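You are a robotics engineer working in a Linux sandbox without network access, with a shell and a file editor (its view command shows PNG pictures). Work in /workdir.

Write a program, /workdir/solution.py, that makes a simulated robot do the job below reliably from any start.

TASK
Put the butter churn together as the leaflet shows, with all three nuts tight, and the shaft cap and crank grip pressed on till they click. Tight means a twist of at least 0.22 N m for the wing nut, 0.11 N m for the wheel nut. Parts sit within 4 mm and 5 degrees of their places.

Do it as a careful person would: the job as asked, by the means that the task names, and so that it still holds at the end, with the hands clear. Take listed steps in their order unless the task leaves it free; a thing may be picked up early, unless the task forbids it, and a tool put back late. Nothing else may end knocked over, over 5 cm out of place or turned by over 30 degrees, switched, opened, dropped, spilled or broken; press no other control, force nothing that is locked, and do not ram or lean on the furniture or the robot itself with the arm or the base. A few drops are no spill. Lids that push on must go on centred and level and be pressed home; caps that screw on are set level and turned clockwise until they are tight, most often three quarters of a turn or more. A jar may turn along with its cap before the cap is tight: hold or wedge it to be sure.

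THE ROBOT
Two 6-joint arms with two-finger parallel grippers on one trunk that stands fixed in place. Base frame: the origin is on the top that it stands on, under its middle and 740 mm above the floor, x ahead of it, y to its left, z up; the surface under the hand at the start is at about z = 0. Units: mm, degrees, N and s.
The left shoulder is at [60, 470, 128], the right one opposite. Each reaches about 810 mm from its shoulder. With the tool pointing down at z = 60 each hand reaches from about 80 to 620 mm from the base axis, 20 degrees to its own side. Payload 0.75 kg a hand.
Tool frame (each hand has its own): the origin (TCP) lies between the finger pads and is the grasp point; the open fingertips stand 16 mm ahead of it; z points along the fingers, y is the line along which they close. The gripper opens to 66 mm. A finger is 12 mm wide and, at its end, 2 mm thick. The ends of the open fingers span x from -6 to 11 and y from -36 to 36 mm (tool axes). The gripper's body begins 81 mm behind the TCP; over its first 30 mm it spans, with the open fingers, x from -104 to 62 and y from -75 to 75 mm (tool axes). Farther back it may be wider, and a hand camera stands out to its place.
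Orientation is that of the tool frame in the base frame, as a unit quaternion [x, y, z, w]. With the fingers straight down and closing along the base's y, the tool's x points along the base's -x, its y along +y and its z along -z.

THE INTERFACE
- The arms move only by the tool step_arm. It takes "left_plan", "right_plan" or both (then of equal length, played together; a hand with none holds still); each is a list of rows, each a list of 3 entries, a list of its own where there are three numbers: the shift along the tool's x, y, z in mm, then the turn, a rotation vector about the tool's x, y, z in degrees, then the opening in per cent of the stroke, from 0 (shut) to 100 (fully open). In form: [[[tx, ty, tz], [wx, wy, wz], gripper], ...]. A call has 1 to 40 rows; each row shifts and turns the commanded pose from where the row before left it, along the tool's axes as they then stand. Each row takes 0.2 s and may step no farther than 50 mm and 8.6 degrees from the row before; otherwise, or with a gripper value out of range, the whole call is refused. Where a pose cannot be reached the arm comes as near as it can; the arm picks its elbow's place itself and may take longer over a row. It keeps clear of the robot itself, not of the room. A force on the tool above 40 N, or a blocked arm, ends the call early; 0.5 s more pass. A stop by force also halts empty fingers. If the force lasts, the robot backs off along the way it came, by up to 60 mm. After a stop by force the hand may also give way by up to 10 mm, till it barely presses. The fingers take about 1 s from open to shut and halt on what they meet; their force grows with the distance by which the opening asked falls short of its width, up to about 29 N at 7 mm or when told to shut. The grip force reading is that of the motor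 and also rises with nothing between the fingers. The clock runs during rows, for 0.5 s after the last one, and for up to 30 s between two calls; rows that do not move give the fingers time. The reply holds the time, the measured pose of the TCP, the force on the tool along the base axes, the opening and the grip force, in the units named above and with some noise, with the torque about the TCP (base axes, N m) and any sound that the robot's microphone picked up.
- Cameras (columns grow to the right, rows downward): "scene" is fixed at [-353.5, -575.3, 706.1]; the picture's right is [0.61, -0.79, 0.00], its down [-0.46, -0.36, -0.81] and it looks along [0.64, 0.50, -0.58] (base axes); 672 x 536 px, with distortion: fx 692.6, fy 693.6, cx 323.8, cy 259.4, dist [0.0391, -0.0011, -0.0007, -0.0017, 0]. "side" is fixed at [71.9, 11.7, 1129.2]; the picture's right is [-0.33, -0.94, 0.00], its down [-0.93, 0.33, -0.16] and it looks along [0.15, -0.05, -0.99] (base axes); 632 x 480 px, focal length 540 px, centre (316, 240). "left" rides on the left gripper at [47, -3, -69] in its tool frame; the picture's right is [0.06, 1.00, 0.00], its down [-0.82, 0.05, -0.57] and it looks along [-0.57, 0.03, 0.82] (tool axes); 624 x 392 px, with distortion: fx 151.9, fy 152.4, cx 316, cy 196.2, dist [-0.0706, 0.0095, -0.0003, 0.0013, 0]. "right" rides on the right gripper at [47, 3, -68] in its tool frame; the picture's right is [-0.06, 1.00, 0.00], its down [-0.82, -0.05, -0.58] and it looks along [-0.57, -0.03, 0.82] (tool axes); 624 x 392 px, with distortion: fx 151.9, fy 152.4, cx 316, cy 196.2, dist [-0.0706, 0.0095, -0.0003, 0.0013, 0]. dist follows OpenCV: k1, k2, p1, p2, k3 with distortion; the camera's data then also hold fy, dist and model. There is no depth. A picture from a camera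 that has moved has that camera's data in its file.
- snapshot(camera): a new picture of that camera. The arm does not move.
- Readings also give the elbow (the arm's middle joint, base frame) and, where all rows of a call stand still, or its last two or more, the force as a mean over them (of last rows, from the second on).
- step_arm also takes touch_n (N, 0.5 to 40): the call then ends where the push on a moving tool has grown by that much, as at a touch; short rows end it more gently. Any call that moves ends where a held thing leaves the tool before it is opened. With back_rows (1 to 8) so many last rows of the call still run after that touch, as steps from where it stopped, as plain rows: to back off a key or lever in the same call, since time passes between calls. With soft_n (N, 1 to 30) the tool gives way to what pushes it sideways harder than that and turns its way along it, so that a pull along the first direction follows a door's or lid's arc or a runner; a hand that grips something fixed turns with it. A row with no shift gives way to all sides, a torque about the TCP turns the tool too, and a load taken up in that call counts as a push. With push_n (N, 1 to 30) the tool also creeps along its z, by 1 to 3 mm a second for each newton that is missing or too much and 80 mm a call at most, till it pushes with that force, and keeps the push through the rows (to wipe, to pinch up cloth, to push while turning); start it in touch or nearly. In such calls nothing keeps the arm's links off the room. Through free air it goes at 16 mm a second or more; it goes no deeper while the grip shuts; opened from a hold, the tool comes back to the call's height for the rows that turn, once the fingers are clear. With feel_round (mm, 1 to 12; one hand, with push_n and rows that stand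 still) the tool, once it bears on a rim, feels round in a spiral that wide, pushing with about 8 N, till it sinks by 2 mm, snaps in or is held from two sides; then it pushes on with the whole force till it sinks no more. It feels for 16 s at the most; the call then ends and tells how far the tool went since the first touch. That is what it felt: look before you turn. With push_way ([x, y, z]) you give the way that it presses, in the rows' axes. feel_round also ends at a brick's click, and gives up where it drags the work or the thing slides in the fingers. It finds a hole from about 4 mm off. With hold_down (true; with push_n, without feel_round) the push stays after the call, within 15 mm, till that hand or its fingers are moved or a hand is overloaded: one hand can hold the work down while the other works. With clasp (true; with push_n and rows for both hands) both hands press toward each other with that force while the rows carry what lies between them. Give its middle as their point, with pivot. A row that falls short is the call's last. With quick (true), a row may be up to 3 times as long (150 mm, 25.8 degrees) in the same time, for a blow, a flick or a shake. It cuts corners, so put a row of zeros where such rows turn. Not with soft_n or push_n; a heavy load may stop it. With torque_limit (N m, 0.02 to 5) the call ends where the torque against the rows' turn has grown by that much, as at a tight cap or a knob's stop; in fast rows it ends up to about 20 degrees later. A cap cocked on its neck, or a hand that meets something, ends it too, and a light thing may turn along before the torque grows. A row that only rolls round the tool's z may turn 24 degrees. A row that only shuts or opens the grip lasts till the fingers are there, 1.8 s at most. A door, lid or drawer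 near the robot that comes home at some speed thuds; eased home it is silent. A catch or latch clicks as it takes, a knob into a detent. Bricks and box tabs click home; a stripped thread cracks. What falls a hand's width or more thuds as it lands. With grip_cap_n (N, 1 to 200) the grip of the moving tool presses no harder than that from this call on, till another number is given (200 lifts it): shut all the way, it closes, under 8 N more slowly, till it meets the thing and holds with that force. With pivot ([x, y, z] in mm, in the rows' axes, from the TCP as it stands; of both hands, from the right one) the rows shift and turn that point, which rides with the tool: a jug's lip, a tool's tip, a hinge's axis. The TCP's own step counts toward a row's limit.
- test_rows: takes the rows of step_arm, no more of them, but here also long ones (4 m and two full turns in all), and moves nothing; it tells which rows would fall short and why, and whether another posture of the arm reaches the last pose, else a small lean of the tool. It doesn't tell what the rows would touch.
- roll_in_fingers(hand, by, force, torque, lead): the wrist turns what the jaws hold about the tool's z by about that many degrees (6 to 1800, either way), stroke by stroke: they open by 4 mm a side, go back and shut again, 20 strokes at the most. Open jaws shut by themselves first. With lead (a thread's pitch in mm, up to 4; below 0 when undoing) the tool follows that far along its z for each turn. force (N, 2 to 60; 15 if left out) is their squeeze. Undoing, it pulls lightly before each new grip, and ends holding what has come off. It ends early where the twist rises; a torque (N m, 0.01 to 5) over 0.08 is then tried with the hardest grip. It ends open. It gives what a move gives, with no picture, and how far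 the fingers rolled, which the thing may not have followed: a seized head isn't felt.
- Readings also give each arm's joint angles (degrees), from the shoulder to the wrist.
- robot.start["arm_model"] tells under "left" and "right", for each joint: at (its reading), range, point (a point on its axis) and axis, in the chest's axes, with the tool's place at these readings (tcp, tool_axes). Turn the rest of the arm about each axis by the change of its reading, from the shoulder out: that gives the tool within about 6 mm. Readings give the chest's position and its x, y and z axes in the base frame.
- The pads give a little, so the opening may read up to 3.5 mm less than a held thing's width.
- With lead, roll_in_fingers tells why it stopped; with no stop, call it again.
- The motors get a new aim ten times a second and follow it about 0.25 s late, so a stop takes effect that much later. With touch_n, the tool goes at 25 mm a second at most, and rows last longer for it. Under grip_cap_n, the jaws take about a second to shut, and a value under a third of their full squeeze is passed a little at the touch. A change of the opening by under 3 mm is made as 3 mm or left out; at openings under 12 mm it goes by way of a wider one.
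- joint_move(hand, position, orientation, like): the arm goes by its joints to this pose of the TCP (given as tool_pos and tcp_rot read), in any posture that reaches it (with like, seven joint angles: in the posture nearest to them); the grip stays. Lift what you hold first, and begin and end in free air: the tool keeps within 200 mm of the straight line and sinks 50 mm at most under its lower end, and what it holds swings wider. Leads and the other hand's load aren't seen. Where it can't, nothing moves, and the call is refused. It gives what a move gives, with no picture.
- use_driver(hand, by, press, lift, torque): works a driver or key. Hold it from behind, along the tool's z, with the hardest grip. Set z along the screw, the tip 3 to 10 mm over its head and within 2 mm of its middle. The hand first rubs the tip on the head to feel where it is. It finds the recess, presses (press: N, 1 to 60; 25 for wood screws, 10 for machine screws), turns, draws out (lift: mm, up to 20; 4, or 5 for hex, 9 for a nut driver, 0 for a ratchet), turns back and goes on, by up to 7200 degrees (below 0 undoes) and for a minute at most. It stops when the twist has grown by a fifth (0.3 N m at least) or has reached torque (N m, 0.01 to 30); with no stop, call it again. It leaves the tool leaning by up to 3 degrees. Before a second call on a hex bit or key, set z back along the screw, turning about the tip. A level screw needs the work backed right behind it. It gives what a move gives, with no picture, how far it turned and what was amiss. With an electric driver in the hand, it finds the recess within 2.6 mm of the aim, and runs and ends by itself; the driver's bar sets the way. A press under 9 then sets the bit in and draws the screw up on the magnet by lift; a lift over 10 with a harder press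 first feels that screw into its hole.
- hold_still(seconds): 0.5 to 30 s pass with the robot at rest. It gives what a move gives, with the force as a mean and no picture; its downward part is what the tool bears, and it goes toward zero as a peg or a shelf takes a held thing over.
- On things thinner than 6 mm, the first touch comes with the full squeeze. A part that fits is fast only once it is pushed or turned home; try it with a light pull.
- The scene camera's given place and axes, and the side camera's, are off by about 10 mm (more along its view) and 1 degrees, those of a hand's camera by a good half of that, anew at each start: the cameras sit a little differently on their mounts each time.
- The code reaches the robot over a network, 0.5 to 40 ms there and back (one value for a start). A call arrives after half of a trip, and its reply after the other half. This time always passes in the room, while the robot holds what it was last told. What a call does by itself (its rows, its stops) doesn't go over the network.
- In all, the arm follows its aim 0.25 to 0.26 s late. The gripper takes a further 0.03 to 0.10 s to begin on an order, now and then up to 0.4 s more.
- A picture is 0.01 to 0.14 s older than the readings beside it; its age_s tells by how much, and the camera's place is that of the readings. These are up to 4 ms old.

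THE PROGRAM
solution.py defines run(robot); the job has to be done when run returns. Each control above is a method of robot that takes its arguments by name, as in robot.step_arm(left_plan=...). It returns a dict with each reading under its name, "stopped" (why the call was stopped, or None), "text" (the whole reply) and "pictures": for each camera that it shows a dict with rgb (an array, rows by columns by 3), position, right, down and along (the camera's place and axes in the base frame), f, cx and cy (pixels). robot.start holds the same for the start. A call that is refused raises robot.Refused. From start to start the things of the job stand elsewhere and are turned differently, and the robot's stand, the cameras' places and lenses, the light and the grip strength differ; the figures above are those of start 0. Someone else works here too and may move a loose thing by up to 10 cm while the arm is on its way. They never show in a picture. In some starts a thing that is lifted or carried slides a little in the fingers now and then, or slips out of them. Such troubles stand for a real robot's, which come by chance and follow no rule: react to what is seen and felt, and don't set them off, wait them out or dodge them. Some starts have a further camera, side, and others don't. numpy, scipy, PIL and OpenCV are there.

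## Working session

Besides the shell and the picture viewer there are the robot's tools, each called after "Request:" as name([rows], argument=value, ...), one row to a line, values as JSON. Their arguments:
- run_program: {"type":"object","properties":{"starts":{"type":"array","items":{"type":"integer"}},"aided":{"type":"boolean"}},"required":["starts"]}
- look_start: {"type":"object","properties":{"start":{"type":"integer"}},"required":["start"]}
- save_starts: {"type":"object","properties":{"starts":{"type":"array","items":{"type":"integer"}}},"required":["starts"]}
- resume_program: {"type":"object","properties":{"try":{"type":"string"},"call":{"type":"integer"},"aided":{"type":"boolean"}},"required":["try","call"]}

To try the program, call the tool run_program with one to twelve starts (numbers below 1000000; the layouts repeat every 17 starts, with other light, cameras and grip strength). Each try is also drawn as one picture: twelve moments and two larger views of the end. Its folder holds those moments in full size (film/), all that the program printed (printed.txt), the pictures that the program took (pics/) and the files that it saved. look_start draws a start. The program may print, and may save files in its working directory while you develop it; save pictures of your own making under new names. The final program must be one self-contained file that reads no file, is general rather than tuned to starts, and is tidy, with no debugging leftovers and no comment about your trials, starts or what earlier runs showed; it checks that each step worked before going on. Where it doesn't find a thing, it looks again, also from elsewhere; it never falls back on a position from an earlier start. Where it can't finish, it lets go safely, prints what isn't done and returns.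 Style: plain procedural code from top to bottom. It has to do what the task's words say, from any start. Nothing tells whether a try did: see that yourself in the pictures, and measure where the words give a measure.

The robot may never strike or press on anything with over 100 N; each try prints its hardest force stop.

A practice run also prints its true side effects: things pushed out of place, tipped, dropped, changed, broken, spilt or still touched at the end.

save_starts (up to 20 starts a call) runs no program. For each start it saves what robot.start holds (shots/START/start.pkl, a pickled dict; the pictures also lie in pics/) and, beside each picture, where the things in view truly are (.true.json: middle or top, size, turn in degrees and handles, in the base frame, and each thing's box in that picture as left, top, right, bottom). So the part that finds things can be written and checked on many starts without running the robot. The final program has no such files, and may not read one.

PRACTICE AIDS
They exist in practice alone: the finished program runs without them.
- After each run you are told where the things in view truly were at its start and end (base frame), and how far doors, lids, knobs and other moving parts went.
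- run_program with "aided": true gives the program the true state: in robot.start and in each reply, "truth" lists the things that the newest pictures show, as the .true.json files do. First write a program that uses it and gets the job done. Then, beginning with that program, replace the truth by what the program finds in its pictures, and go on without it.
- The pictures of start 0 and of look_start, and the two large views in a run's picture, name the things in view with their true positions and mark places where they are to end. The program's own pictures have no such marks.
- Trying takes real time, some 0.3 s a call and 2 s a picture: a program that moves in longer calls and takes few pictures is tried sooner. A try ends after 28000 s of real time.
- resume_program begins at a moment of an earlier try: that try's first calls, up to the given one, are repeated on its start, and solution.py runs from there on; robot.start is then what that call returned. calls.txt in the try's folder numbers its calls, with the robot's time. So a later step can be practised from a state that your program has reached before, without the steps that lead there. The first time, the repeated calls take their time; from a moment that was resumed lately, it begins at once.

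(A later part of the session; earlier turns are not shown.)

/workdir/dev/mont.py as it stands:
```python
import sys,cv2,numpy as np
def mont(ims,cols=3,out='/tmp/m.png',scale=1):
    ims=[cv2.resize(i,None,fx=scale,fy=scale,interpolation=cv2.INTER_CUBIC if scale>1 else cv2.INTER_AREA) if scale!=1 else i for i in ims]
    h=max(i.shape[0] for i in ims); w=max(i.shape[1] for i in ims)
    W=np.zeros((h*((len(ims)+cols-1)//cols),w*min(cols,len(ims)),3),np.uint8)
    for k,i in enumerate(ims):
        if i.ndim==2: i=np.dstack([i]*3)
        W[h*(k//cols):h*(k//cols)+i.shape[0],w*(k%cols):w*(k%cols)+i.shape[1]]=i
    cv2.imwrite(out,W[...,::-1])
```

```bash
cd /workdir; wc -l src/* dev/m30.py dev/log.py dev/off.py; cat build.sh; cat dev/m30.py; cat dev/log.py
```

```text
   215 src/a_core.py
   107 src/b_calib.py
   244 src/c_motion.py
   167 src/d_shapes.py
   141 src/e_fit.py
   112 src/f_hands.py
   249 src/g_handle.py
   186 src/h_seat.py
   144 src/i_screw.py
   111 src/j_survey.py
   250 src/k_find.py
   144 src/l_base.py
   151 src/m_steps.py
    18 dev/m30.py
    95 dev/log.py
    68 dev/off.py
  2402 total
#!/bin/bash
# ./build.sh            -> final;  ./build.sh dev/main.py [run tag] -> dev build (optionally with an embedded checkpoint)
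cd /workdir
if [ -z "$1" ]; then cat src/*.py > solution.py; else
cat src/[a-y]_*.py dev/log.py $1 > solution.py
if [ -n "$2" ]; then python3 - "$2" "$3" >> solution.py <<'P'
import sys,zlib,base64,pickle,glob
f=glob.glob('/workdir/runs/%s*/cp_%s.pkl'%(sys.argv[1],sys.argv[2]))[0]; b=open(f,'rb').read()
print('\nSTATE=%r'%base64.b64encode(zlib.compress(b)))
print('resume',f.split('/')[-2],'call',pickle.loads(b)[0],file=sys.stderr)
P
else echo "STATE=None" >> solution.py; fi; fi
python3 -c "import ast;ast.parse(open('/workdir/solution.py').read())"
STOP=globals().get('STOP',99)
def run(robot):
    first=0
    if STATE: restore(robot); first=world.step
    else: set_up(Spy(robot)); make_parts()
    try:
        for k,(name,*job) in list(enumerate(steps()))[first:STOP]:
            world.step=k
            if k>first: checkpoint('s%d'%k)
            note('=====',k,name,'clock %.0f cpu %.0f'%(world.reply['clock'],_time.process_time()))
            if k==0: job[0](); note([(p.name,p.p,p.found) for p in world.parts])
            else: keep_trying(*job)
        world.step=k+1; checkpoint('s%d'%(k+1))
        for arm in world.arms: park(arm)
        print('DONE clock %.0f cpu %.0f real %.0f'%(world.reply['clock'],_time.process_time(),_time.time()-T0))
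    except Exception as e:
        note(traceback.format_exc()); print('FAILED',k,name,repr(e)[:200])
    finally: dump()
import pickle,time as _time,zlib,base64,traceback
LOG=[]; CALLS=[0]; SNAPS=[0]; T0=_time.time()
np.set_printoptions(precision=2,suppress=True,linewidth=200)
class Spy:
    def __init__(s,r): s.r=r; s.start=r.start; s.Refused=r.Refused
    def __getattr__(s,n):
        f=getattr(s.r,n)
        def g(**k):
            CALLS[0]+=1; SNAPS[0]+=n=='snapshot'; return f(**k)
        return g
def keep(tag,**k):
    k['tag']=tag; k['call']=CALLS[0]; k['reply']={a:b for a,b in world.reply.items() if a!='pictures'}; LOG.append(k)
def packview(v):
    d={a:(b.name if a=='arm' else b) for a,b in vars(v).items() if a in('arm','q','matrix','dist','opening')}
    d['snap']=getattr(v,'snap',None); d['errors']=v.arm.errors.copy(); return d
def keepview(tag,v,**k): keep(tag,view=packview(v),errors=v.arm.errors.copy(),**k)
def dump(): pickle.dump(dict(log=LOG,snaps=SNAPS[0],arms=[{k:v for k,v in vars(a).items() if k!='held'} for a in world.arms]),open('log.pkl','wb'))
def checkpoint(tag):
    shapes=[(p,p.shape) for p in world.parts]
    for p in world.parts: p.shape=None
    d={k:v for k,v in vars(world).items() if k not in('robot','shapes','views')}; d['reply']={a:b for a,b in world.reply.items() if a!='pictures'}
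    pickle.dump((CALLS[0],d),open('cp_%s.pkl'%tag,'wb'))
    for p,s in shapes: p.shape=s
    note('[cp %s call %d clock %.0f real %.0f]'%(tag,CALLS[0],world.reply['clock'],_time.time()-T0))
def restore(robot):
    CALLS[0],d=pickle.loads(zlib.decompress(base64.b64decode(STATE))); vars(world).update(d); world.robot=Spy(robot)
    world.shapes=make_shapes(); world.views=[]
    for p in world.parts: p.shape=world.shapes[p.name]
NAMES={'churn base':'base','churn jar':'jar','churn shaft':'shaft','churn paddle':'paddle','seal ring':'seal','churn lid':'lid','small pinion':'pinion','spacer bush':'spacer','crank wheel':'wheel','cork stopper':'cork','wing nut':'wing nut','shaft cap':'cap','wheel nut':'wheel nut','crank grip':'grip'}
def truth(name=None):
    out=[]
    for c in ('side',):
        try: out+=[t for t in world.robot.snapshot(camera=c).get('truth') or [] if t not in out]
        except Exception: pass
    return [(NAMES.get(t['name']),t['centre'],t['yaw'],t['tilt'],t['foot_top_z']) for t in out if name is None or NAMES.get(t['name'])==name]
def truth_parts():
    world.shapes=make_shapes(); world.parts=[]
    for t in world.robot.start['truth']:
        if t['name'] not in NAMES: continue
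        n=NAMES[t['name']]; c=np.array(t['centre'],float); A=rot_z(t['yaw']); p=at_height(c,4 if n=='shaft' else 0)
        if n=='wing nut': A=A@rot_x(90); p=c-A@[0,0,10]
        if n=='grip': A=A@rot_z(180)@rot_y(86); p=c-A@[0,0,24]
        if n=='lid': p=p-A@[0,3.5,0]
        world.parts.append(Record(name=n,found=True,p=p,axes=A,shape=world.shapes[n]))
        if n=='shaft': world.parts.append(Record(name='holder',found=True,p=at_height(p,0),axes=np.eye(3),shape=world.shapes['holder']))
    x0=[p for p in world.parts if p.name=='shaft'][0].p[0]+110
    world.leaflet_balls=np.vstack([rod((x0+0.5*z+10,-220,z),(x0+0.5*z+10,280,z),20) for z in range(0,301,25)])
def P(name,k=0): return [p for p in world.parts if p.name==name][k]
def dev_calibrate():
    L,R=world.arms; rng=np.random.default_rng(0); V=[]
    park=lambda a:travel(a,at_height(a.shoulder+polar(250,0),260),facing(0))
    for a in world.arms: reset_aim(a)
    park(R)
    for a in world.arms:
        s=1 if a is L else -1
        for k in range(16):
            for _ in range(200):
                az=-s*rng.uniform(-5,75); p=at_height(a.shoulder+polar(rng.uniform(260,520),az),rng.uniform(130,260))
                ax=rot_z(az)@rot_x(rng.uniform(-20,20)*(k%3==0))@rot_z(-az)@facing(az*.5+rng.uniform(-90,90),rng.uniform(-15,15)*(k%2))
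                if within_reach(a,p,ax) and clearance(a,joints_for(a,p,ax),obstacles(a))>35: break
            travel(a,p,ax); v=look(a); find_table(v); V.append(v); keepview('cal',v,aim=a.aim)
        park(a)
    print(calibrate(V,((16,1),(10,2),(4,4))),L.errors,R.errors)

_look=look
TRUTH={}
def look(arm):
    r=world.robot.snapshot(camera=arm.name); v=make_view(arm,r["pictures"][arm.name]); v.snap=SNAPS[0]
    new={}
    for t in r.get('truth') or []: new.setdefault(NAMES.get(t['name']),[]).append(t)
    for k,ts in new.items(): TRUTH[k]=(SNAPS[0],ts)
    return v
def seen(name):
    if name not in TRUTH: return '<no truth>'
    n,ts=TRUTH[name]; out=[]; b=TRUTH.get('base',(0,[None]))[1][0]
    for t in ts:
        c=np.array(t['centre'],float); rel=b and name!='base' and t['foot_top_z'][0]>8
        if rel: c=(c-b['centre'])@rot_z(b['yaw'])
        out.append('%s(%.0f,%.0f) z%s y%s t%s'%('rel' if rel else 'at',c[0],c[1],t['foot_top_z'][0],t['yaw'],t['tilt']))
    return '<%s%s>'%('; '.join(out),'' if n==SNAPS[0] else ' old%d'%(SNAPS[0]-n))
_find_parts=find_parts
def find_parts(views,wanted):
    for v in views: keepview('find',v)
    return _find_parts(views,wanted)
_fit=fit
def fit(views,shape,p,axes,spread,others=(),pivot=None,basis=np.eye(3),search=True):
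    r=_fit(views,shape,p,axes,spread,others,pivot,basis,search)
    LOG.append(dict(tag='fit',call=CALLS[0],name=[k for k,s in world.shapes.items() if s is shape][0],views=[packview(v) for v in views],p0=p,axes0=axes,spread=spread,pivot=pivot,basis=basis,others=[(o.name,o.p,o.axes) for o in others],out=r))
    if VERBOSE: print('   fit#%d %s n%d'%(sum(e['tag']=='fit' for e in LOG)-1,LOG[-1]['name'],len(views)),r[0],'d',r[0]-p,rot_vector(r[1]@axes.T),'s %.2f'%r[2])
    return r
VERBOSE=False
NOTES=open('notes.txt','w')
def note(*a): print('%d|%d'%(CALLS[0],SNAPS[0]),*[round(float(x),2) if isinstance(x,(float,np.floating)) else x for x in a],file=NOTES,flush=True)
def M(arm): return np.array(world.reply[arm.name+'_moment'])
def heard(): return [l for l in world.reply['text'].split('\n') if any(w in l.lower() for w in('sound','hear','click','crack','microph'))]
```

```bash
cd /workdir; cat src/a_core.py src/c_motion.py
```

```text
"""Assembles the butter churn in the order of its leaflet, with the two hand cameras as the only eyes."""
import re
from types import SimpleNamespace as Record

import cv2
import numpy as np
from scipy import ndimage
from scipy.optimize import least_squares, linear_sum_assignment
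from scipy.spatial.transform import Rotation

HANDS = ("left", "right")
UP = np.array([0.0, 0.0, 1.0])
DEG = np.pi / 180
world = Record()


class Trouble(Exception):
    """A step did not go as it should."""


# ---------------------------------------------------------------- geometry

def rot(vector):
    """Rotation matrix of a rotation vector in degrees."""
    return cv2.Rodrigues(np.array(vector, float) * DEG)[0]


def rot_x(a):
    c, s = np.cos(a * DEG), np.sin(a * DEG)
    return np.array([[1, 0, 0], [0, c, -s], [0, s, c]])


def rot_y(a):
    c, s = np.cos(a * DEG), np.sin(a * DEG)
    return np.array([[c, 0, s], [0, 1, 0], [-s, 0, c]])


def rot_z(a):
    c, s = np.cos(a * DEG), np.sin(a * DEG)
    return np.array([[c, -s, 0], [s, c, 0], [0, 0, 1]])


def rot_vector(matrix):
    return Rotation.from_matrix(matrix).as_rotvec() / DEG


def norm(v):
    return np.linalg.norm(v, axis=-1)


def bearing(v):
    return np.arctan2(v[1], v[0]) / DEG


def wrap(angle, period=360):
    return (angle + period / 2) % period - period / 2


def polar(radius, angle, z=0.0):
    return np.array([radius * np.cos(angle * DEG), radius * np.sin(angle * DEG), z])


def at_height(p, z):
    return np.array([p[0], p[1], z], float)


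def facing(yaw, pitch=0.0):
    """Tool axes with the fingers down, the camera looking toward yaw, and the fingers swung that way by pitch."""
    return rot_z(yaw) @ rot_y(180 - pitch)


# ---------------------------------------------------------------- the arms

UPPER_ARM = np.array([59.55, 0.0, 300.0])
FOREARM, WRIST = 300.0, 199.8
PAD = 3.5  # the middle of the finger pads lies this far along the tool's x
FLANGE = rot_y(90)
JOINT_LOW = np.array([-168, -70, -74, -120, 14, -165])
JOINT_HIGH = np.array([168, 66, 80, 120, 121, 165])


def forward(q):
    """TCP, tool axes and elbow, from the shoulder, at six joint angles."""
    upper = rot_z(q[0]) @ rot_y(q[1])
    fore = upper @ rot_y(q[2])
    tool = fore @ rot_x(q[3]) @ rot_y(q[4]) @ rot_x(q[5]) @ FLANGE
    elbow = upper @ UPPER_ARM
    return elbow + FOREARM * fore[:, 0] + WRIST * tool[:, 2], tool, elbow


def inverse(p, axes):
    """Joint angles for a TCP given from the shoulder; the elbow is straight where it is out of reach."""
    w = p - WRIST * axes[:, 2]
    d, a, bend = norm(w), norm(UPPER_ARM), np.arctan2(UPPER_ARM[0], UPPER_ARM[2]) / DEG
    at_shoulder = np.arccos(np.clip((a * a + d * d - FOREARM ** 2) / (2 * a * d), -1, 1)) / DEG
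    at_elbow = np.arccos(np.clip((a * a + FOREARM ** 2 - d * d) / (2 * a * FOREARM), -1, 1)) / DEG
    q = [bearing(w), np.arctan2(norm(w[:2]), w[2]) / DEG - at_shoulder - bend, 90 - at_elbow + bend]
    m = (rot_z(q[0]) @ rot_y(q[1] + q[2])).T @ axes @ FLANGE.T
    wrist = [np.arctan2(m[1, 0], -m[2, 0]), np.arccos(np.clip(m[0, 0], -1, 1)), np.arctan2(m[0, 1], m[0, 2])]
    return np.r_[q, np.array(wrist) / DEG]


def true_pose(arm, q, errors=None):
    """Where the tool really is. errors: joint zeros, shift and tilt of the shoulder, turn and shift of the camera."""
    e = arm.errors if errors is None else errors
    p, axes, _ = forward(q + e[:6])
    tilt = rot([e[9], e[10], 0])
    return arm.shoulder + e[6:9] + tilt @ p, tilt @ axes


def joints_for(arm, p, axes):
    """The joint readings at which the tool really has this pose."""
    e = arm.errors
    tilt = rot([e[9], e[10], 0])
    return inverse(tilt.T @ (p - arm.shoulder - e[6:9]), tilt.T @ axes) - e[:6]


def take_readings(reply):
    world.reply = reply
    world.clicks += bool(re.search(r"heard:.*(snap|click)", reply["text"]))
    for arm in world.arms:
        arm.read = np.array(reply[arm.name + "_tool_pos"]) - arm.shoulder
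        arm.q = inverse(arm.read, Rotation.from_quat(reply[arm.name + "_tcp_rot"]).as_matrix())
        arm.p, arm.axes = true_pose(arm, arm.q)
        arm.opening = reply[arm.name + "_opening"]
        arm.force = np.array(reply[arm.name + "_contact_force"])


def set_up(robot):
    world.robot, world.arms, world.clicks = robot, [], 0
    start = robot.start
    for name in HANDS:
        shoulder = np.array(start["chest position"]) + start["arm_model"][name]["point"][1]
        world.arms.append(Record(name=name, shoulder=shoulder, errors=np.zeros(17), grip=66.0, held=None,
                                 settled=(np.zeros(6), np.zeros(6))))
    take_readings(start)
    for arm in world.arms:
        arm.aim = arm.q.copy()
        camera, axes = start["pictures"][arm.name], forward(arm.q)[1]
        arm.mount_axes = axes.T @ picture_axes(camera)
        arm.mount = axes.T @ (np.array(camera["position"]) - arm.shoulder - arm.read)


# ---------------------------------------------------------------- cameras

def picture_axes(camera):
    u, _, v = np.linalg.svd(np.array([camera["right"], camera["down"], camera["along"]], float).T)
    return u @ v


def place_camera(view, errors=None):
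    """Camera position and axes of a view under its arm's calibration."""
    arm = view.arm
    e = arm.errors if errors is None else errors
    view.p, view.axes = true_pose(arm, view.q, e)
    view.eye = view.p + view.axes @ (arm.mount + e[14:17])
    view.frame = view.axes @ rot(e[11:14]) @ arm.mount_axes


def make_view(arm, camera):
    axes = picture_axes(camera) @ arm.mount_axes.T
    q = inverse(np.array(camera["position"]) - axes @ arm.mount - arm.shoulder, axes)
    matrix = np.array([[camera["f"], 0, camera["cx"]], [0, camera.get("fy", camera["f"]), camera["cy"]], [0, 0, 1]])
    view = Record(arm=arm, q=q, rgb=camera["rgb"], matrix=matrix, dist=np.array(camera.get("dist", [0] * 5), float),
                  opening=arm.opening)
    place_camera(view)
    return view


def look(arm):
    return make_view(arm, world.robot.snapshot(camera=arm.name)["pictures"][arm.name])


def project(view, points):
    """Pixels of points; those beside or behind the camera come out far off the picture."""
    c = (points - view.eye) @ view.frame
    depth = np.maximum(c[..., 2], 0.28 * norm(c[..., :2]) + 1e-6)
    x, y = c[..., 0] / depth, c[..., 1] / depth
    k1, k2, p1, p2, k3 = view.dist
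    r = x * x + y * y
    u = view.matrix[0, 0] * (x * k + 2 * p1 * x * y + p2 * (r + 2 * x * x)) + view.matrix[0, 2]
    v = view.matrix[1, 1] * (y * k + p1 * (r + 2 * y * y) + 2 * p2 * x * y) + view.matrix[1, 2]
    return np.stack([u, v], -1)


def camera_rays(view, pixels):
    flat = cv2.undistortPointsIter(np.array(pixels, float).reshape(-1, 1, 2), view.matrix, view.dist, None, None,
                                   (cv2.TERM_CRITERIA_COUNT, 40, 0)).reshape(-1, 2)
    return np.c_[flat, np.ones(len(flat))]


def on_level(view, rays, z=0.0):
    """Where rays of the camera meet the level z."""
    d = rays @ view.frame.T
    return view.eye + d * ((z - view.eye[2]) / d[:, 2:])


def sample(image, pixels, outside=0):
    """An image's values at an array of pixels."""
    flat = pixels.reshape(-1, 2).astype(np.float32)
    grid = np.zeros((-(-len(flat) // 512) * 512, 2), np.float32)
    grid[:len(flat)] = flat
    values = cv2.remap(image, grid.reshape(-1, 512, 2), None, cv2.INTER_LINEAR, borderValue=(outside,) * 4)
    return values.reshape(len(grid), -1)[:len(flat)].reshape(pixels.shape[:-1] + image.shape[2:])


def blur(image, sigma):
    return cv2.GaussianBlur(image, (0, 0), sigma)


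def masked_blur(image, mask, sigma):
    return blur(image * mask, sigma) / (blur(mask, sigma) + 1e-4)


# ---------------------------------------------------------------- keeping clear

def rod(a, b, radius, spacing=None):
    """Balls (x, y, z, radius) along a line."""
    a, b = np.array(a, float), np.array(b, float)
    steps = int(norm(b - a) / (spacing or max(radius, 6))) + 2
    return np.c_[np.linspace(a, b, steps), np.full(steps, radius)]


def hoop(radius, z, thickness, centre=(0, 0)):
    """Balls round a level circle."""
    a = np.linspace(0, 2 * np.pi, int(2 * np.pi * radius / max(1.3 * thickness, 7)) + 3)[:-1]
    return np.c_[centre[0] + radius * np.cos(a), centre[1] + radius * np.sin(a), 0 * a + z, 0 * a + thickness]


def moved(balls, p, axes):
    return np.c_[balls[:, :3] @ axes.T + p, balls[:, 3]]


TRUNK = np.vstack([rod((-10, 0, 60), (-175, 0, 570), 34), hoop(30, 20, 28, (-10, 0)), hoop(20, 65, 28, (-10, 0))])


def arm_balls(arm):
    elbow = arm.shoulder + forward(arm.q)[2]
    wrist = arm.p - WRIST * arm.axes[:, 2]
    hand = np.vstack([rod((-70, 0, -115), (25, 0, -105), 50), rod((0, -45, -95), (0, 45, -95), 42),
                      rod((0, -30, 0), (0, 30, 0), 20), rod((0, -35, -45), (0, 35, -45), 32)])
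    return np.vstack([rod(arm.shoulder, elbow, 50), rod(elbow, wrist, 45), rod(wrist, wrist + 90 * arm.axes[:, 2], 45),
                      moved(hand, arm.p, arm.axes)])


def fixtures():
    balls = [TRUNK, world.leaflet_balls]
    for arm in world.arms:
        foot = arm.shoulder[:2]
        balls += [hoop(85, -5, 25, foot), hoop(40, 45, 40, foot), rod((*foot, 80), (*foot, 140), 60)]
    return np.vstack(balls)


def things(but=None):
    """The fixtures and all parts that lie about or are fitted, as balls."""
    skipped = [getattr(but, "stands_for", but)] + [arm.held for arm in world.arms]
    return np.vstack([fixtures()] + [moved(part.shape.balls, part.p, part.axes) for part in world.parts
                                     if part.found and not any(part is other for other in skipped)])


def obstacles(arm):
    """Everything that this arm must not touch, as balls."""
    return np.vstack([things()] + [arm_balls(other) for other in world.arms if other is not arm])


def box_gap(points, low, high):
    d = np.maximum(np.array(low) - points, points - np.array(high))
    return norm(np.maximum(d, 0)) + np.minimum(d.max(1), 0)


def line_gap(points, a, b):
    t = np.clip((points - a) @ (b - a) / ((b - a) @ (b - a)), 0, 1)
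    return norm(points - a - t[:, None] * (b - a))


def hand_gap(local, opening):
    """Distance of points, given in tool axes, from the hand."""
    x, y, z = local.T
    back = np.clip(16 - z, 0, 97)
    sides = np.c_[(abs(x - PAD) - 5 - 0.25 * back), np.maximum(opening / 2 - abs(y), 0.92 * (abs(y) - opening / 2 - 3 - 0.42 * back)),
                  np.maximum(z - 16, -81 - z)]
    fingers = norm(np.maximum(sides, 0)) + np.minimum(sides.max(1), 0)
    return np.minimum.reduce([fingers, box_gap(local, (-35, -75, -115), (35, 75, -81)),
                              box_gap(local, (-106, -40, -160), (35, 40, -81)),
                              box_gap(local, (30, -16, -110), (66, 16, -52)),
                              box_gap(local, (-45, -45, -235), (45, 45, -110))])


def clearance(arm, q, balls, opening=None, load=None):
    """The least distance of arm, hand and load (balls in tool axes) from the obstacles; of the hand's body from the table."""
    p, axes = true_pose(arm, q)
    elbow, wrist = arm.shoulder + forward(q)[2], p - WRIST * axes[:, 2]
    tall = balls[(balls[:, 2] > 150) & (norm(balls[:, :2] - arm.shoulder[:2]) > 100)]
    links = np.minimum(line_gap(tall[:, :3], arm.shoulder, elbow) - 50, line_gap(tall[:, :3], elbow, wrist) - 42) - tall[:, 3]
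    near = balls[norm(balls[:, :3] - (p + wrist) / 2) < 300]
    local = (near[:, :3] - p) @ axes
    corners = np.array([[35, 75, -81], [35, -75, -81], [-35, 75, -81], [-35, -75, -81], [-106, 40, -81], [-106, -40, -81],
                        [66, 16, -52], [66, -16, -52]])
    gaps = [links, hand_gap(local, arm.grip if opening is None else opening) - near[:, 3], corners @ axes[2] + p[2]]
    if load is not None:
        gaps.append((norm(local[:, None] - load[:, :3]) - near[:, 3:] - load[:, 3]).ravel())
    return np.concatenate(gaps).min()


def within_reach(arm, p, axes, stretch=596):
    q = joints_for(arm, p, axes)
    return (230 < norm(p - WRIST * axes[:, 2] - arm.shoulder) < stretch
            and (q > JOINT_LOW).all() and (q < JOINT_HIGH).all())


def load_balls(arm):
    return None if arm.held is None else moved(arm.held.shape.balls, arm.held.in_hand, arm.held.in_hand_axes)


# ---------------------------------------------------------------- moving

STIFFNESS = np.array([43, 265, 227, 10, 37, 10.4]) * DEG
SLACK = np.array([0.25, 0.45, 0.45, 0.25, 0.2, 0.3])
CRUISE = 45  # the least height of hand and load on their way


def sag(q):
    """How far the joints hang from their aims under the arm's weight."""
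    p, axes, elbow = forward(q)
    out = polar(1, q[0])
    return np.array([0, 0.0019 * (p - 100 * axes[:, 2]) @ out, 0.0016 * (p - 100 * axes[:, 2] - elbow) @ out, 0, 0, 0])


def percent(opening):
    return float(np.clip(opening / 0.66, 0, 100))


def rows_through(arm, aims, step=40.0):
    """Rows that take the arm's aim through these joint angles."""
    rows, last = [], arm.aim
    p0, axes0, _ = forward(last)
    for aim in aims:
        p1, axes1, _ = forward(aim)
        count = max(norm(p1 - p0) / step, norm(rot_vector(axes0.T @ axes1)) / 7.5, abs(aim - last).max() / 9)
        count = max(int(np.ceil(count * 1.1 - 0.1)), 1)
        for q in np.linspace(last, aim, count + 1)[1:]:
            p1, axes1, _ = forward(q)
            rows.append([(axes0.T @ (p1 - p0)).tolist(), rot_vector(axes0.T @ axes1).tolist(), percent(arm.grip)])
            p0, axes0 = p1, axes1
        last = aim
    return rows


def drive(arm, aims, step=40.0, still=0, **options):
    """Takes the arm's aim through these joint angles; gives the reason if it was stopped."""
    rows = rows_through(arm, aims, step) + [[[0, 0, 0], [0, 0, 0], percent(arm.grip)]] * still
    for first in range(0, len(rows), 40):
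        take_readings(world.robot.step_arm(**{arm.name + "_plan": rows[first:first + 40]}, **options))
        if world.reply["stopped"]:
            arm.aim = arm.q.copy()
            note('STOPPED', arm.name, world.reply["stopped"], arm.p, arm.force)
            check_hold(arm)
            return world.reply["stopped"]
    if len(aims):
        arm.aim = np.array(aims[-1])
    check_hold(arm)
    return None


def check_hold(arm):
    """Notices when the held part has left the fingers."""
    part = arm.held
    if part and arm.grip == 0 and (arm.opening < 0.5 * part.width - 2 or re.search("left the|leaves|slip", world.reply["stopped"] or "")):
        note('SLIP', part.name, arm.opening, world.reply["text"])
        part.p = at_height(arm.p + arm.axes @ part.in_hand, 0)
        arm.held, part.found = None, False
        raise Trouble("the %s has slipped out of the fingers" % part.name)


def reset_aim(arm):
    """Makes the arm's aim known again, where it stands in free air."""
    aim = arm.q - sag(arm.q)
    p, axes, _ = forward(aim)
    take_readings(world.robot.joint_move(hand=arm.name, position=(p + arm.shoulder).tolist(),
                                         orientation=Rotation.from_matrix(axes).as_quat().tolist(),
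                                         like=world.reply[arm.name + "_joint angles"]))
    arm.aim = aim


def set_fingers(arm, opening, **options):
    arm.grip = opening
    return drive(arm, [], still=2, **options)


def line_of(arm, p0, axes0, p1, axes1, spacing=15.0):
    """Joint angles along a straight line of the tool."""
    turn = rot_vector(axes0.T @ axes1)
    count = int(max(norm(p1 - p0) / spacing, norm(turn) / 7)) + 1
    return [joints_for(arm, p0 + t * (p1 - p0), axes0 @ rot(t * turn)) for t in np.linspace(0, 1, count + 1)[1:]]


def follow(arm, path, step=40.0, still=1, **options):
    """Moves the arm through these joint angles, with its sag and its joints' friction allowed for."""
    aims, last = [], arm.q
    for q in path:
        aims.append(q - sag(q) + SLACK * np.clip((q - last) / 0.15, -1, 1))
        last = q
    return drive(arm, aims, step, still, **options)


def raised(arm, q, z):
    """The way from a pose straight up to height z, drawn in toward the shoulder where the reach ends."""
    p, axes = true_pose(arm, q)
    path = []
    for level in np.linspace(p[2], z, int(max(z - p[2], 0) / 35) + 2)[1:] if z > p[2] + 1 else ():
        wrist = at_height(p, level) - WRIST * axes[:, 2] - arm.shoulder
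        room = np.sqrt(max(592 ** 2 - wrist[2] ** 2, 1))
        path.append(joints_for(arm, at_height(p, level) - polar(max(norm(wrist[:2]) - room, 0), bearing(wrist)), axes))
    return path


def route(arm, start, goal, margin=14):
    """The lowest clear way between two sets of joint angles, or None."""
    balls, load = obstacles(arm), load_balls(arm)
    ends = [(true_pose(arm, q)[0], clearance(arm, q, balls, load=load)) for q in (start, goal)]
    lowest = min(p[2] for p, _ in ends)

    def clear(q):
        p, axes = true_pose(arm, q)
        need = min([margin] + [min(gap - 2.5 + 0.3 * norm(p - end), max(gap, 0) - 2.5 + 0.1 * norm(p - end))
                               for end, gap in ends])
        bottom = p[2] - 22 if load is None else min(p[2] - 22, (load[:, :3] @ axes[2] - load[:, 3]).min() + p[2])
        return (clearance(arm, q, balls, load=load) > need and (q > JOINT_LOW - 4).all() and (q < JOINT_HIGH + 4).all()
                and (bottom > min(CRUISE, 18 + 0.3 * min(norm((p - end)[:2]) for end, _ in ends)) or min(norm((p - end)[:2]) for end, _ in ends) < 8))

    for drawn_in in (False, True):
        for z in (0, *np.arange(lowest + 30, 400, 35)):
            corners = [start] + raised(arm, start, z)
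            down = raised(arm, goal, z)[::-1] + [goal]
            if drawn_in:
                tucked = inverse(polar(270, 0, max(z, 200) - arm.shoulder[2]), facing(0))
                corners += [np.r_[corners[-1][0], tucked[1:5], corners[-1][5]], np.r_[down[0][0], tucked[1:5], down[0][5]]]
            corners += down
            path = []
            for a, b in zip(corners, corners[1:]):
                count = int(max(norm(forward(a)[0] - forward(b)[0]) / 34, abs(a - b).max() / 6)) + 1
                path += list(np.linspace(a, b, count + 1)[1:])
            if all(clear(q) for q in path[::2]) and all(clear(q) for q in path[1::2]):
                return path
    return None


def travel(arm, p, axes):
    """Goes to a pose round the obstacles."""
    goal = joints_for(arm, p, axes)
    path = route(arm, arm.q, goal) or route(arm, arm.q, goal, margin=7)
    if path is None:
        raise Trouble("no clear way for the %s arm" % arm.name)
    stopped = follow(arm, path, 45)
    if stopped:
        raise Trouble(stopped)
```

```bash
cd /workdir; cat src/d_shapes.py src/f_hands.py
```

```text
# ---------------------------------------------------------------- the parts' shapes

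def circle(radius, at=(0, 0)):
    a = np.linspace(0, 2 * np.pi, 97)[:-1]
    return np.c_[np.cos(a), np.sin(a)] * radius + at


def rounded(length, width, corner=0.0):
    """Outline of a rectangle with round corners."""
    quarter = circle(corner)[:25:4] + [length / 2 - corner, width / 2 - corner]
    return np.vstack([quarter, quarter[::-1] * [-1, 1], -quarter, quarter[::-1] * [1, -1]])


def repeated(piece, count):
    """Outline made of a piece that repeats round the middle."""
    return np.vstack([np.array(piece) @ rot_z(360 * k / count)[:2, :2].T for k in range(count)])


def filled(outlines, cell):
    """A raster of the area within some outlines, with the origin in its middle."""
    half = int(max(abs(o).max() for o in outlines) / cell) + 3
    raster = np.zeros((2 * half + 1, 2 * half + 1), np.uint8)
    for outline in outlines:
        cv2.fillPoly(raster, [np.round((outline[:, ::-1] / cell + half) * 16).astype(np.int32)], 1, shift=4)
    return raster, half


def joined(*outlines):
    raster, half = filled(outlines, 0.1)
    contour = cv2.findContours(raster, cv2.RETR_EXTERNAL, cv2.CHAIN_APPROX_NONE)[0][0]
    return (cv2.approxPolyDP(contour, 1.2, True)[:, 0, ::-1] - half) * 0.1


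def slab(outline, low, high, hole=False, axes=np.eye(3), rims=(True, True)):
    """An outline drawn out between two heights."""
    raster, half = filled([outline], 0.25)
    depth = cv2.distanceTransform(raster, cv2.DIST_L2, 3) - cv2.distanceTransform(1 - raster, cv2.DIST_L2, 3)
    return Record(outline=outline, low=low, high=high, hole=hole, axes=axes, rims=rims, depth=depth * 0.25, half=half,
                  profile=None)


def turned(profile, at=(0, 0), hole=False, rims=(True, True)):
    """A round piece, from its radius at rising heights."""
    profile = np.array(profile, float)
    return Record(profile=profile, at=np.array(at, float), low=profile[0, 0], high=profile[-1, 0], hole=hole,
                  axes=np.eye(3), rims=rims)


def disc(radius, low, high, at=(0, 0), hole=False, rims=(True, True)):
    return turned([(low, radius), (high, radius)], at, hole, rims)


def depth_in(piece, points):
    """How far points lie inside a piece; negative outside."""
    local = points @ piece.axes
    if piece.profile is None:
        index = np.clip(np.round(local[:, :2] / 0.25).astype(int) + piece.half, 0, 2 * piece.half)
        across = piece.depth[index[:, 0], index[:, 1]]
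    else:
        across = np.interp(local[:, 2], *piece.profile.T) - norm(local[:, :2] - piece.at)
    return across if piece.hole else np.minimum(across, np.minimum(local[:, 2] - piece.low, piece.high - local[:, 2]))


def inside(shape, points):
    solid = np.zeros(len(points), bool)
    near = np.flatnonzero((norm(points[:, :2]) < shape.radius) & (points[:, 2] > 0) & (points[:, 2] < shape.height))
    points = points[near]
    for piece in shape.pieces:
        if piece.hole:
            solid[near] &= ~((depth_in(piece, points) > -0.4) & (points[:, 2] >= piece.low) & (points[:, 2] <= piece.high))
        else:
            solid[near] |= depth_in(piece, points) > 0.4
    return solid


def along_outline(outline, spacing):
    """Evenly spaced points of an outline, with its direction there."""
    closed = np.vstack([outline, outline[:1]])
    run = np.r_[0, np.cumsum(norm(np.diff(closed, axis=0)))]
    marks = np.arange(0.4, run[-1] - 0.3, spacing)
    ahead, behind = (np.c_[np.interp(marks + d, run, closed[:, 0]), np.interp(marks + d, run, closed[:, 1])] for d in (0.3, -0.3))
    return (ahead + behind) / 2, (ahead - behind) / norm(ahead - behind)[:, None]


def make_shape(pieces, spacing, period=0, clear=False):
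    """A part's edges (point, direction), round flanks (axis point, radius, slope) and balls. period: its symmetry."""
    edges, flanks, balls = [np.zeros((0, 6))], [np.zeros((0, 5))], []
    for piece in pieces:
        round_piece = piece.profile is not None
        rims = [circle(r, piece.at) for r in piece.profile[[0, -1], 1]] if round_piece else [piece.outline] * 2
        for outline, z, shown in zip(rims, (piece.low, piece.high), piece.rims):
            xy, way = along_outline(outline, min(spacing, np.ptp(outline) / 6))
            if shown:
                edges.append(np.c_[np.c_[xy, np.full(len(xy), z)] @ piece.axes.T, np.c_[way, 0 * way[:, 0]] @ piece.axes.T])
        if piece.hole:
            continue
        levels = np.arange(piece.low + 1, piece.high - 0.9, spacing)
        if round_piece:
            radii = [np.interp(levels + d, *piece.profile.T) for d in (0, 0.5, -0.5)]
            flanks.append(np.c_[np.tile(piece.at, (len(levels), 1)), levels, radii[0], radii[1] - radii[2]])
        elif len(piece.outline) == 4:
            edges += [np.c_[np.tile(corner, (len(levels), 1)), levels, np.tile(UP, (len(levels), 1))] for corner in piece.outline]
        widest = circle(piece.profile[:, 1].max(), piece.at) if round_piece else piece.outline
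        if np.ptp(widest, axis=0).max() < 16:
            balls.append(rod((*widest.mean(0), piece.low + 2), (*widest.mean(0), piece.high - 2), np.ptp(widest[:, 0]) / 2))
        else:
            xy = along_outline(widest, 7)[0]
            for z in np.arange(piece.high - 1, piece.low, -14):
                balls.append(np.c_[np.c_[xy, np.full(len(xy), z)] @ piece.axes.T, np.full(len(xy), 1.5)])
    edges, balls = np.vstack(edges), np.vstack(balls)
    return Record(pieces=pieces, clear=clear, edges=edges, flanks=np.vstack(flanks), balls=balls, period=period,
                  radius=(norm(balls[:, :2]) + balls[:, 3]).max() + 2.5, height=max((p.high for p in pieces if p.axes[2, 2] > 0.9)) + 10)


def square(side):
    return repeated([(side / 2, side / 2)], 4)


def gear(teeth, root, tip, root_width, middle_width, tip_width):
    flank = np.array([(root, root_width / 2), (0.45 * root + 0.55 * tip, middle_width / 2), (tip, tip_width / 2)])
    return repeated(np.vstack([flank * [1, -1], flank[::-1]]), teeth)


STUD, AXLE, CORK_HOLE, CRANK = 72.0, 50.0, -33.0, 29.0
TOP, BOTTOM, NEITHER = (False, True), (True, False), (False, False)


def make_shapes():
    ends = ((STUD, 0), (-STUD, 0))
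    wing = np.array([(7.5, 3), (15.7, 6.2), (18, 15.5), (17.2, 18.2), (14, 19.8), (10.5, 19.4), (6.5, 11)])
    return {
        "base": make_shape([slab(rounded(190, 130, 14), 0, 10), disc(59, 10, 15.5, rims=TOP), disc(55, 10, 15.5, hole=True, rims=TOP)]
                           + [piece for at in ends for piece in (
                               disc(7, 10, 13, at, rims=TOP), disc(3.7, 13, 148, at, rims=TOP))], 5, 180),
        "jar": make_shape([disc(52, 0, 112), disc(49, 4, 112, hole=True, rims=TOP), disc(11, 4, 31.5, rims=TOP),
                           disc(6.6, 30, 31.5, hole=True, rims=TOP)], 5, clear=True),
        "holder": make_shape([disc(22, 0, 26)], 3),
        "shaft": make_shape([disc(3.5, 0, 25, rims=BOTTOM), disc(9, 25, 29), slab(square(8), 29, 94, rims=NEITHER),
                             disc(3.5, 96, 136, rims=NEITHER), slab(square(5), 136, 151, rims=NEITHER),
                             disc(2, 152, 158, rims=TOP)], 2, 90),
        "paddle": make_shape([slab(repeated([(10.8, -3), (40.8, -3), (40.8, 3), (10.8, 3), (10.8, 10.8)], 4), 0, 30),
                              slab(square(8.7), 0, 30, hole=True, rims=TOP)], 3, 90),
        "seal": make_shape([disc(48, 0, 11, rims=BOTTOM), disc(55, 11, 14), disc(43.4, 0, 14, hole=True)], 4),
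        "lid": make_shape([slab(joined(circle(58.3), rounded(172, 30, 8), circle(15, (0, AXLE))), 0, 14), disc(12, 14, 26),
                           disc(3.7, 14, 47, (0, AXLE)), disc(2.7, 47, 55, (0, AXLE), rims=TOP), disc(3.9, 0, 26, hole=True, rims=TOP),
                           disc(9.6, 0, 14, (0, CORK_HOLE), True, TOP)] + [disc(4.6, 0, 14, at, True, TOP) for at in ends], 4, 360),
        "wing nut": make_shape([disc(7.8, 0, 11.3), slab(wing, -2, 2, axes=rot_x(90)), slab(wing * [-1, 1], -2, 2, axes=rot_x(90)),
                                disc(4.4, 0, 11.3, hole=True)], 1.2, 180),
        "cork": make_shape([turned([(0, 8.2), (2, 9.2), (11, 9.2)], rims=BOTTOM), disc(12.9, 11, 25.3)], 1.5),
        "pinion": make_shape([slab(gear(10, 9, 13.8, 3.8, 3, 1.5) @ rot_z(18)[:2, :2].T, 0, 9.7), disc(8, 9.7, 16, rims=TOP),
                              slab(square(5.9), 0, 16, hole=True, rims=TOP)], 1.2, 180),
        "cap": make_shape([turned([(0, 8), (12.5, 8), (14.2, 7.2)])], 1.2),
        "spacer": make_shape([disc(9.4, 0, 12), disc(4.4, 0, 12, hole=True)], 1.2),
        "wheel": make_shape([slab(gear(32, 35.5, 40.3, 5, 3.4, 1.4) @ rot_z(5.625)[:2, :2].T, 0, 10, rims=TOP), disc(11, 10, 19),
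                             disc(7, 10, 12, (CRANK, 0), rims=TOP), disc(2.8, 12, 27, (CRANK, 0), rims=TOP),
                             disc(3.9, 0, 19, hole=True, rims=TOP)], 2, 360),
        "wheel nut": make_shape([disc(7.8, 0, 11, rims=BOTTOM), slab(repeated([polar(12.2, 0)[:2], polar(11, 22.5)[:2]], 8), 11, 21.5)], 1.2, 45),
        "grip": make_shape([turned([(0, 7.5), (24, 7.5), (29, 8.5), (36, 10.2), (42, 10.3), (45.5, 9.5), (47.5, 7.5), (48, 5)], rims=BOTTOM),
                            disc(3.5, 0, 15, hole=True, rims=BOTTOM)], 1.5),
        "wheel from afar": make_shape([disc(38.5, 0, 10, rims=TOP), disc(11, 10, 19), disc(7, 10, 12, (CRANK, 0), rims=TOP),
                                       disc(2.8, 12, 27, (CRANK, 0), rims=TOP)], 3, 360),
        "pinion from afar": make_shape([disc(12.3, 0, 9.7), disc(8, 9.7, 16, rims=TOP)], 2),
        "wheel nut from afar": make_shape([disc(7.8, 0, 11, rims=BOTTOM), disc(11.7, 11, 21.5)], 2),
        "pinion's hole": make_shape([disc(8, 9.7, 16, rims=NEITHER), slab(square(5.9), 0, 16, hole=True, rims=TOP)], 0.5, 90),
    }


# ---------------------------------------------------------------- fine moves

SWINGING = np.array([1, 0, 0, 1, 0, 1], bool)


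def jacobian(q):
    """Shift (mm) and turn (degrees) of the tool for each degree of each joint."""
    p, axes, _ = forward(q)
    moves = [forward(q + 0.01 * unit) for unit in np.eye(6)]
    return np.array([np.r_[p1 - p, rot_vector(axes1 @ axes.T)] for p1, axes1, _ in moves]).T / 0.01


def settle(arm, p, axes, tolerance=0.5, point=np.zeros(3), back=10 * UP, tries=6):
    """Comes to a pose again and again along the same way, till a point of the tool is in place within tolerance.

    Each joint then rests on the same side of its friction, and stays there when the tool goes on along that way."""
    goal = joints_for(arm, p, axes)
    retreat = np.where(SWINGING, 0, joints_for(arm, p + back, axes) - goal)
    swing = np.where(SWINGING, 0.9, 0)
    if norm(goal - arm.settled[0]) > 25:
        arm.settled = goal, -sag(goal) - SLACK * np.sign(retreat + swing)
    lead = arm.settled[1]
    for _ in range(tries):
        aim = goal + lead
        drive(arm, [aim + retreat + swing, aim + retreat + swing, aim + retreat, aim + retreat / 2, aim], 6)
        lead = lead + 0.8 * (goal - arm.q)
        miss = arm.p + arm.axes @ point - p - axes @ point
        along = miss @ back / norm(back)
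        if norm(miss) ** 2 - along ** 2 < tolerance ** 2 and abs(along) < 1 + 2 * tolerance:
            break
    arm.settled = goal, lead
    arm.aim_slack = np.where(SWINGING, arm.q - arm.aim, 0)
    return miss


def shift(arm, by, turn=(0, 0, 0), about=None, step=4.0, still=0, **options):
    """Moves the aim by so much, leaving its lead on the arm as it is; the turn is in base axes, about a point."""
    about = arm.p if about is None else about
    count = int(max(norm(by) / 12, norm(turn) / 7)) + 1
    aims = []
    for t in np.linspace(0, 1, count + 1)[1:]:
        swung = rot(t * np.array(turn, float))
        aims.append(arm.aim - arm.q + joints_for(arm, about + t * np.array(by) + swung @ (arm.p - about), swung @ arm.axes))
    return drive(arm, aims, step, still, **options)


def move_to(arm, p, axes=None, step=20.0):
    """Goes along a straight line."""
    return follow(arm, line_of(arm, arm.p, arm.axes, p, arm.axes if axes is None else axes), step)


def strain(arm, force, at):
    """How far the joints' aims must lead for the tool to push with a force at a point."""
    return jacobian(arm.q).T @ np.r_[force * 1e-3, np.cross(at - arm.p, force) * 1e-3 * DEG] / DEG / STIFFNESS


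# ---------------------------------------------------------------- looking closely

def view_poses(arm, target, toward, distance):
    """Tool poses from which the camera sees the target from that direction, the handiest first."""
    eye, poses = target + distance * toward, []
    out = bearing(target - arm.shoulder)
    for yaw in range(-150, 151, 30):
        for pitch in (0, 20, 40, 60):
            axes = facing(out + yaw, 0)
            axes = rot_z(out) @ rot_y(-pitch) @ rot_z(-out) @ axes
            x, y, z = -toward @ axes @ arm.mount_axes
            p = eye - axes @ (arm.mount + arm.errors[14:17])
            if z > 0.6 and -0.8 < y / z < -0.1 and p[2] > 40 and within_reach(arm, p, axes, 590):
                q = joints_for(arm, p, axes)
                poses.append((abs(q - arm.q) @ [1, 1, 1, 0.5, 0.5, 0.3] + 150 * (1 - z) + 0.3 * abs(q[3]), p, axes))
    return [pose[1:] for pose in sorted(poses, key=lambda pose: pose[0])]


def look_from(arm, target, azimuths, elevations, distances):
    """A picture of the target from the first of these places that the arm can get to, or None."""
    balls, load = obstacles(arm), load_balls(arm)
    for distance in distances:
        for azimuth in azimuths:
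            for elevation in elevations:
                toward = polar(np.cos(elevation * DEG), azimuth, np.sin(elevation * DEG))
                for p, axes in view_poses(arm, target, toward, distance)[:5]:
                    q = joints_for(arm, p, axes)
                    path = clearance(arm, q, balls, load=load) > 16 and route(arm, arm.q, q)
                    if path and not follow(arm, path, 45):
                        return look(arm)
    return None


def look_round(arm, target, distance, elevations, sides):
    """Pictures of the target from these sides, counted from the side of the arm's shoulder."""
    home = bearing(arm.shoulder - target)
    views = [look_from(arm, target, home + side + np.array([0, 20, -20, -side]), elevations, distance * np.array([1, 1.3, 1.8]))
             for side in sides]
    return [view for view in views if view]


def nearest_arm(p):
    return min(world.arms, key=lambda arm: norm(arm.shoulder - p))


def park(arm):
    travel(arm, at_height(arm.shoulder + polar(250, 0), 260), facing(0))


def make_way(arm):
    """Parks the other arm."""
    for other in world.arms:
        if other is not arm and norm(other.p - other.shoulder - polar(250, 0, 130)) > 40:
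            park(other)
```

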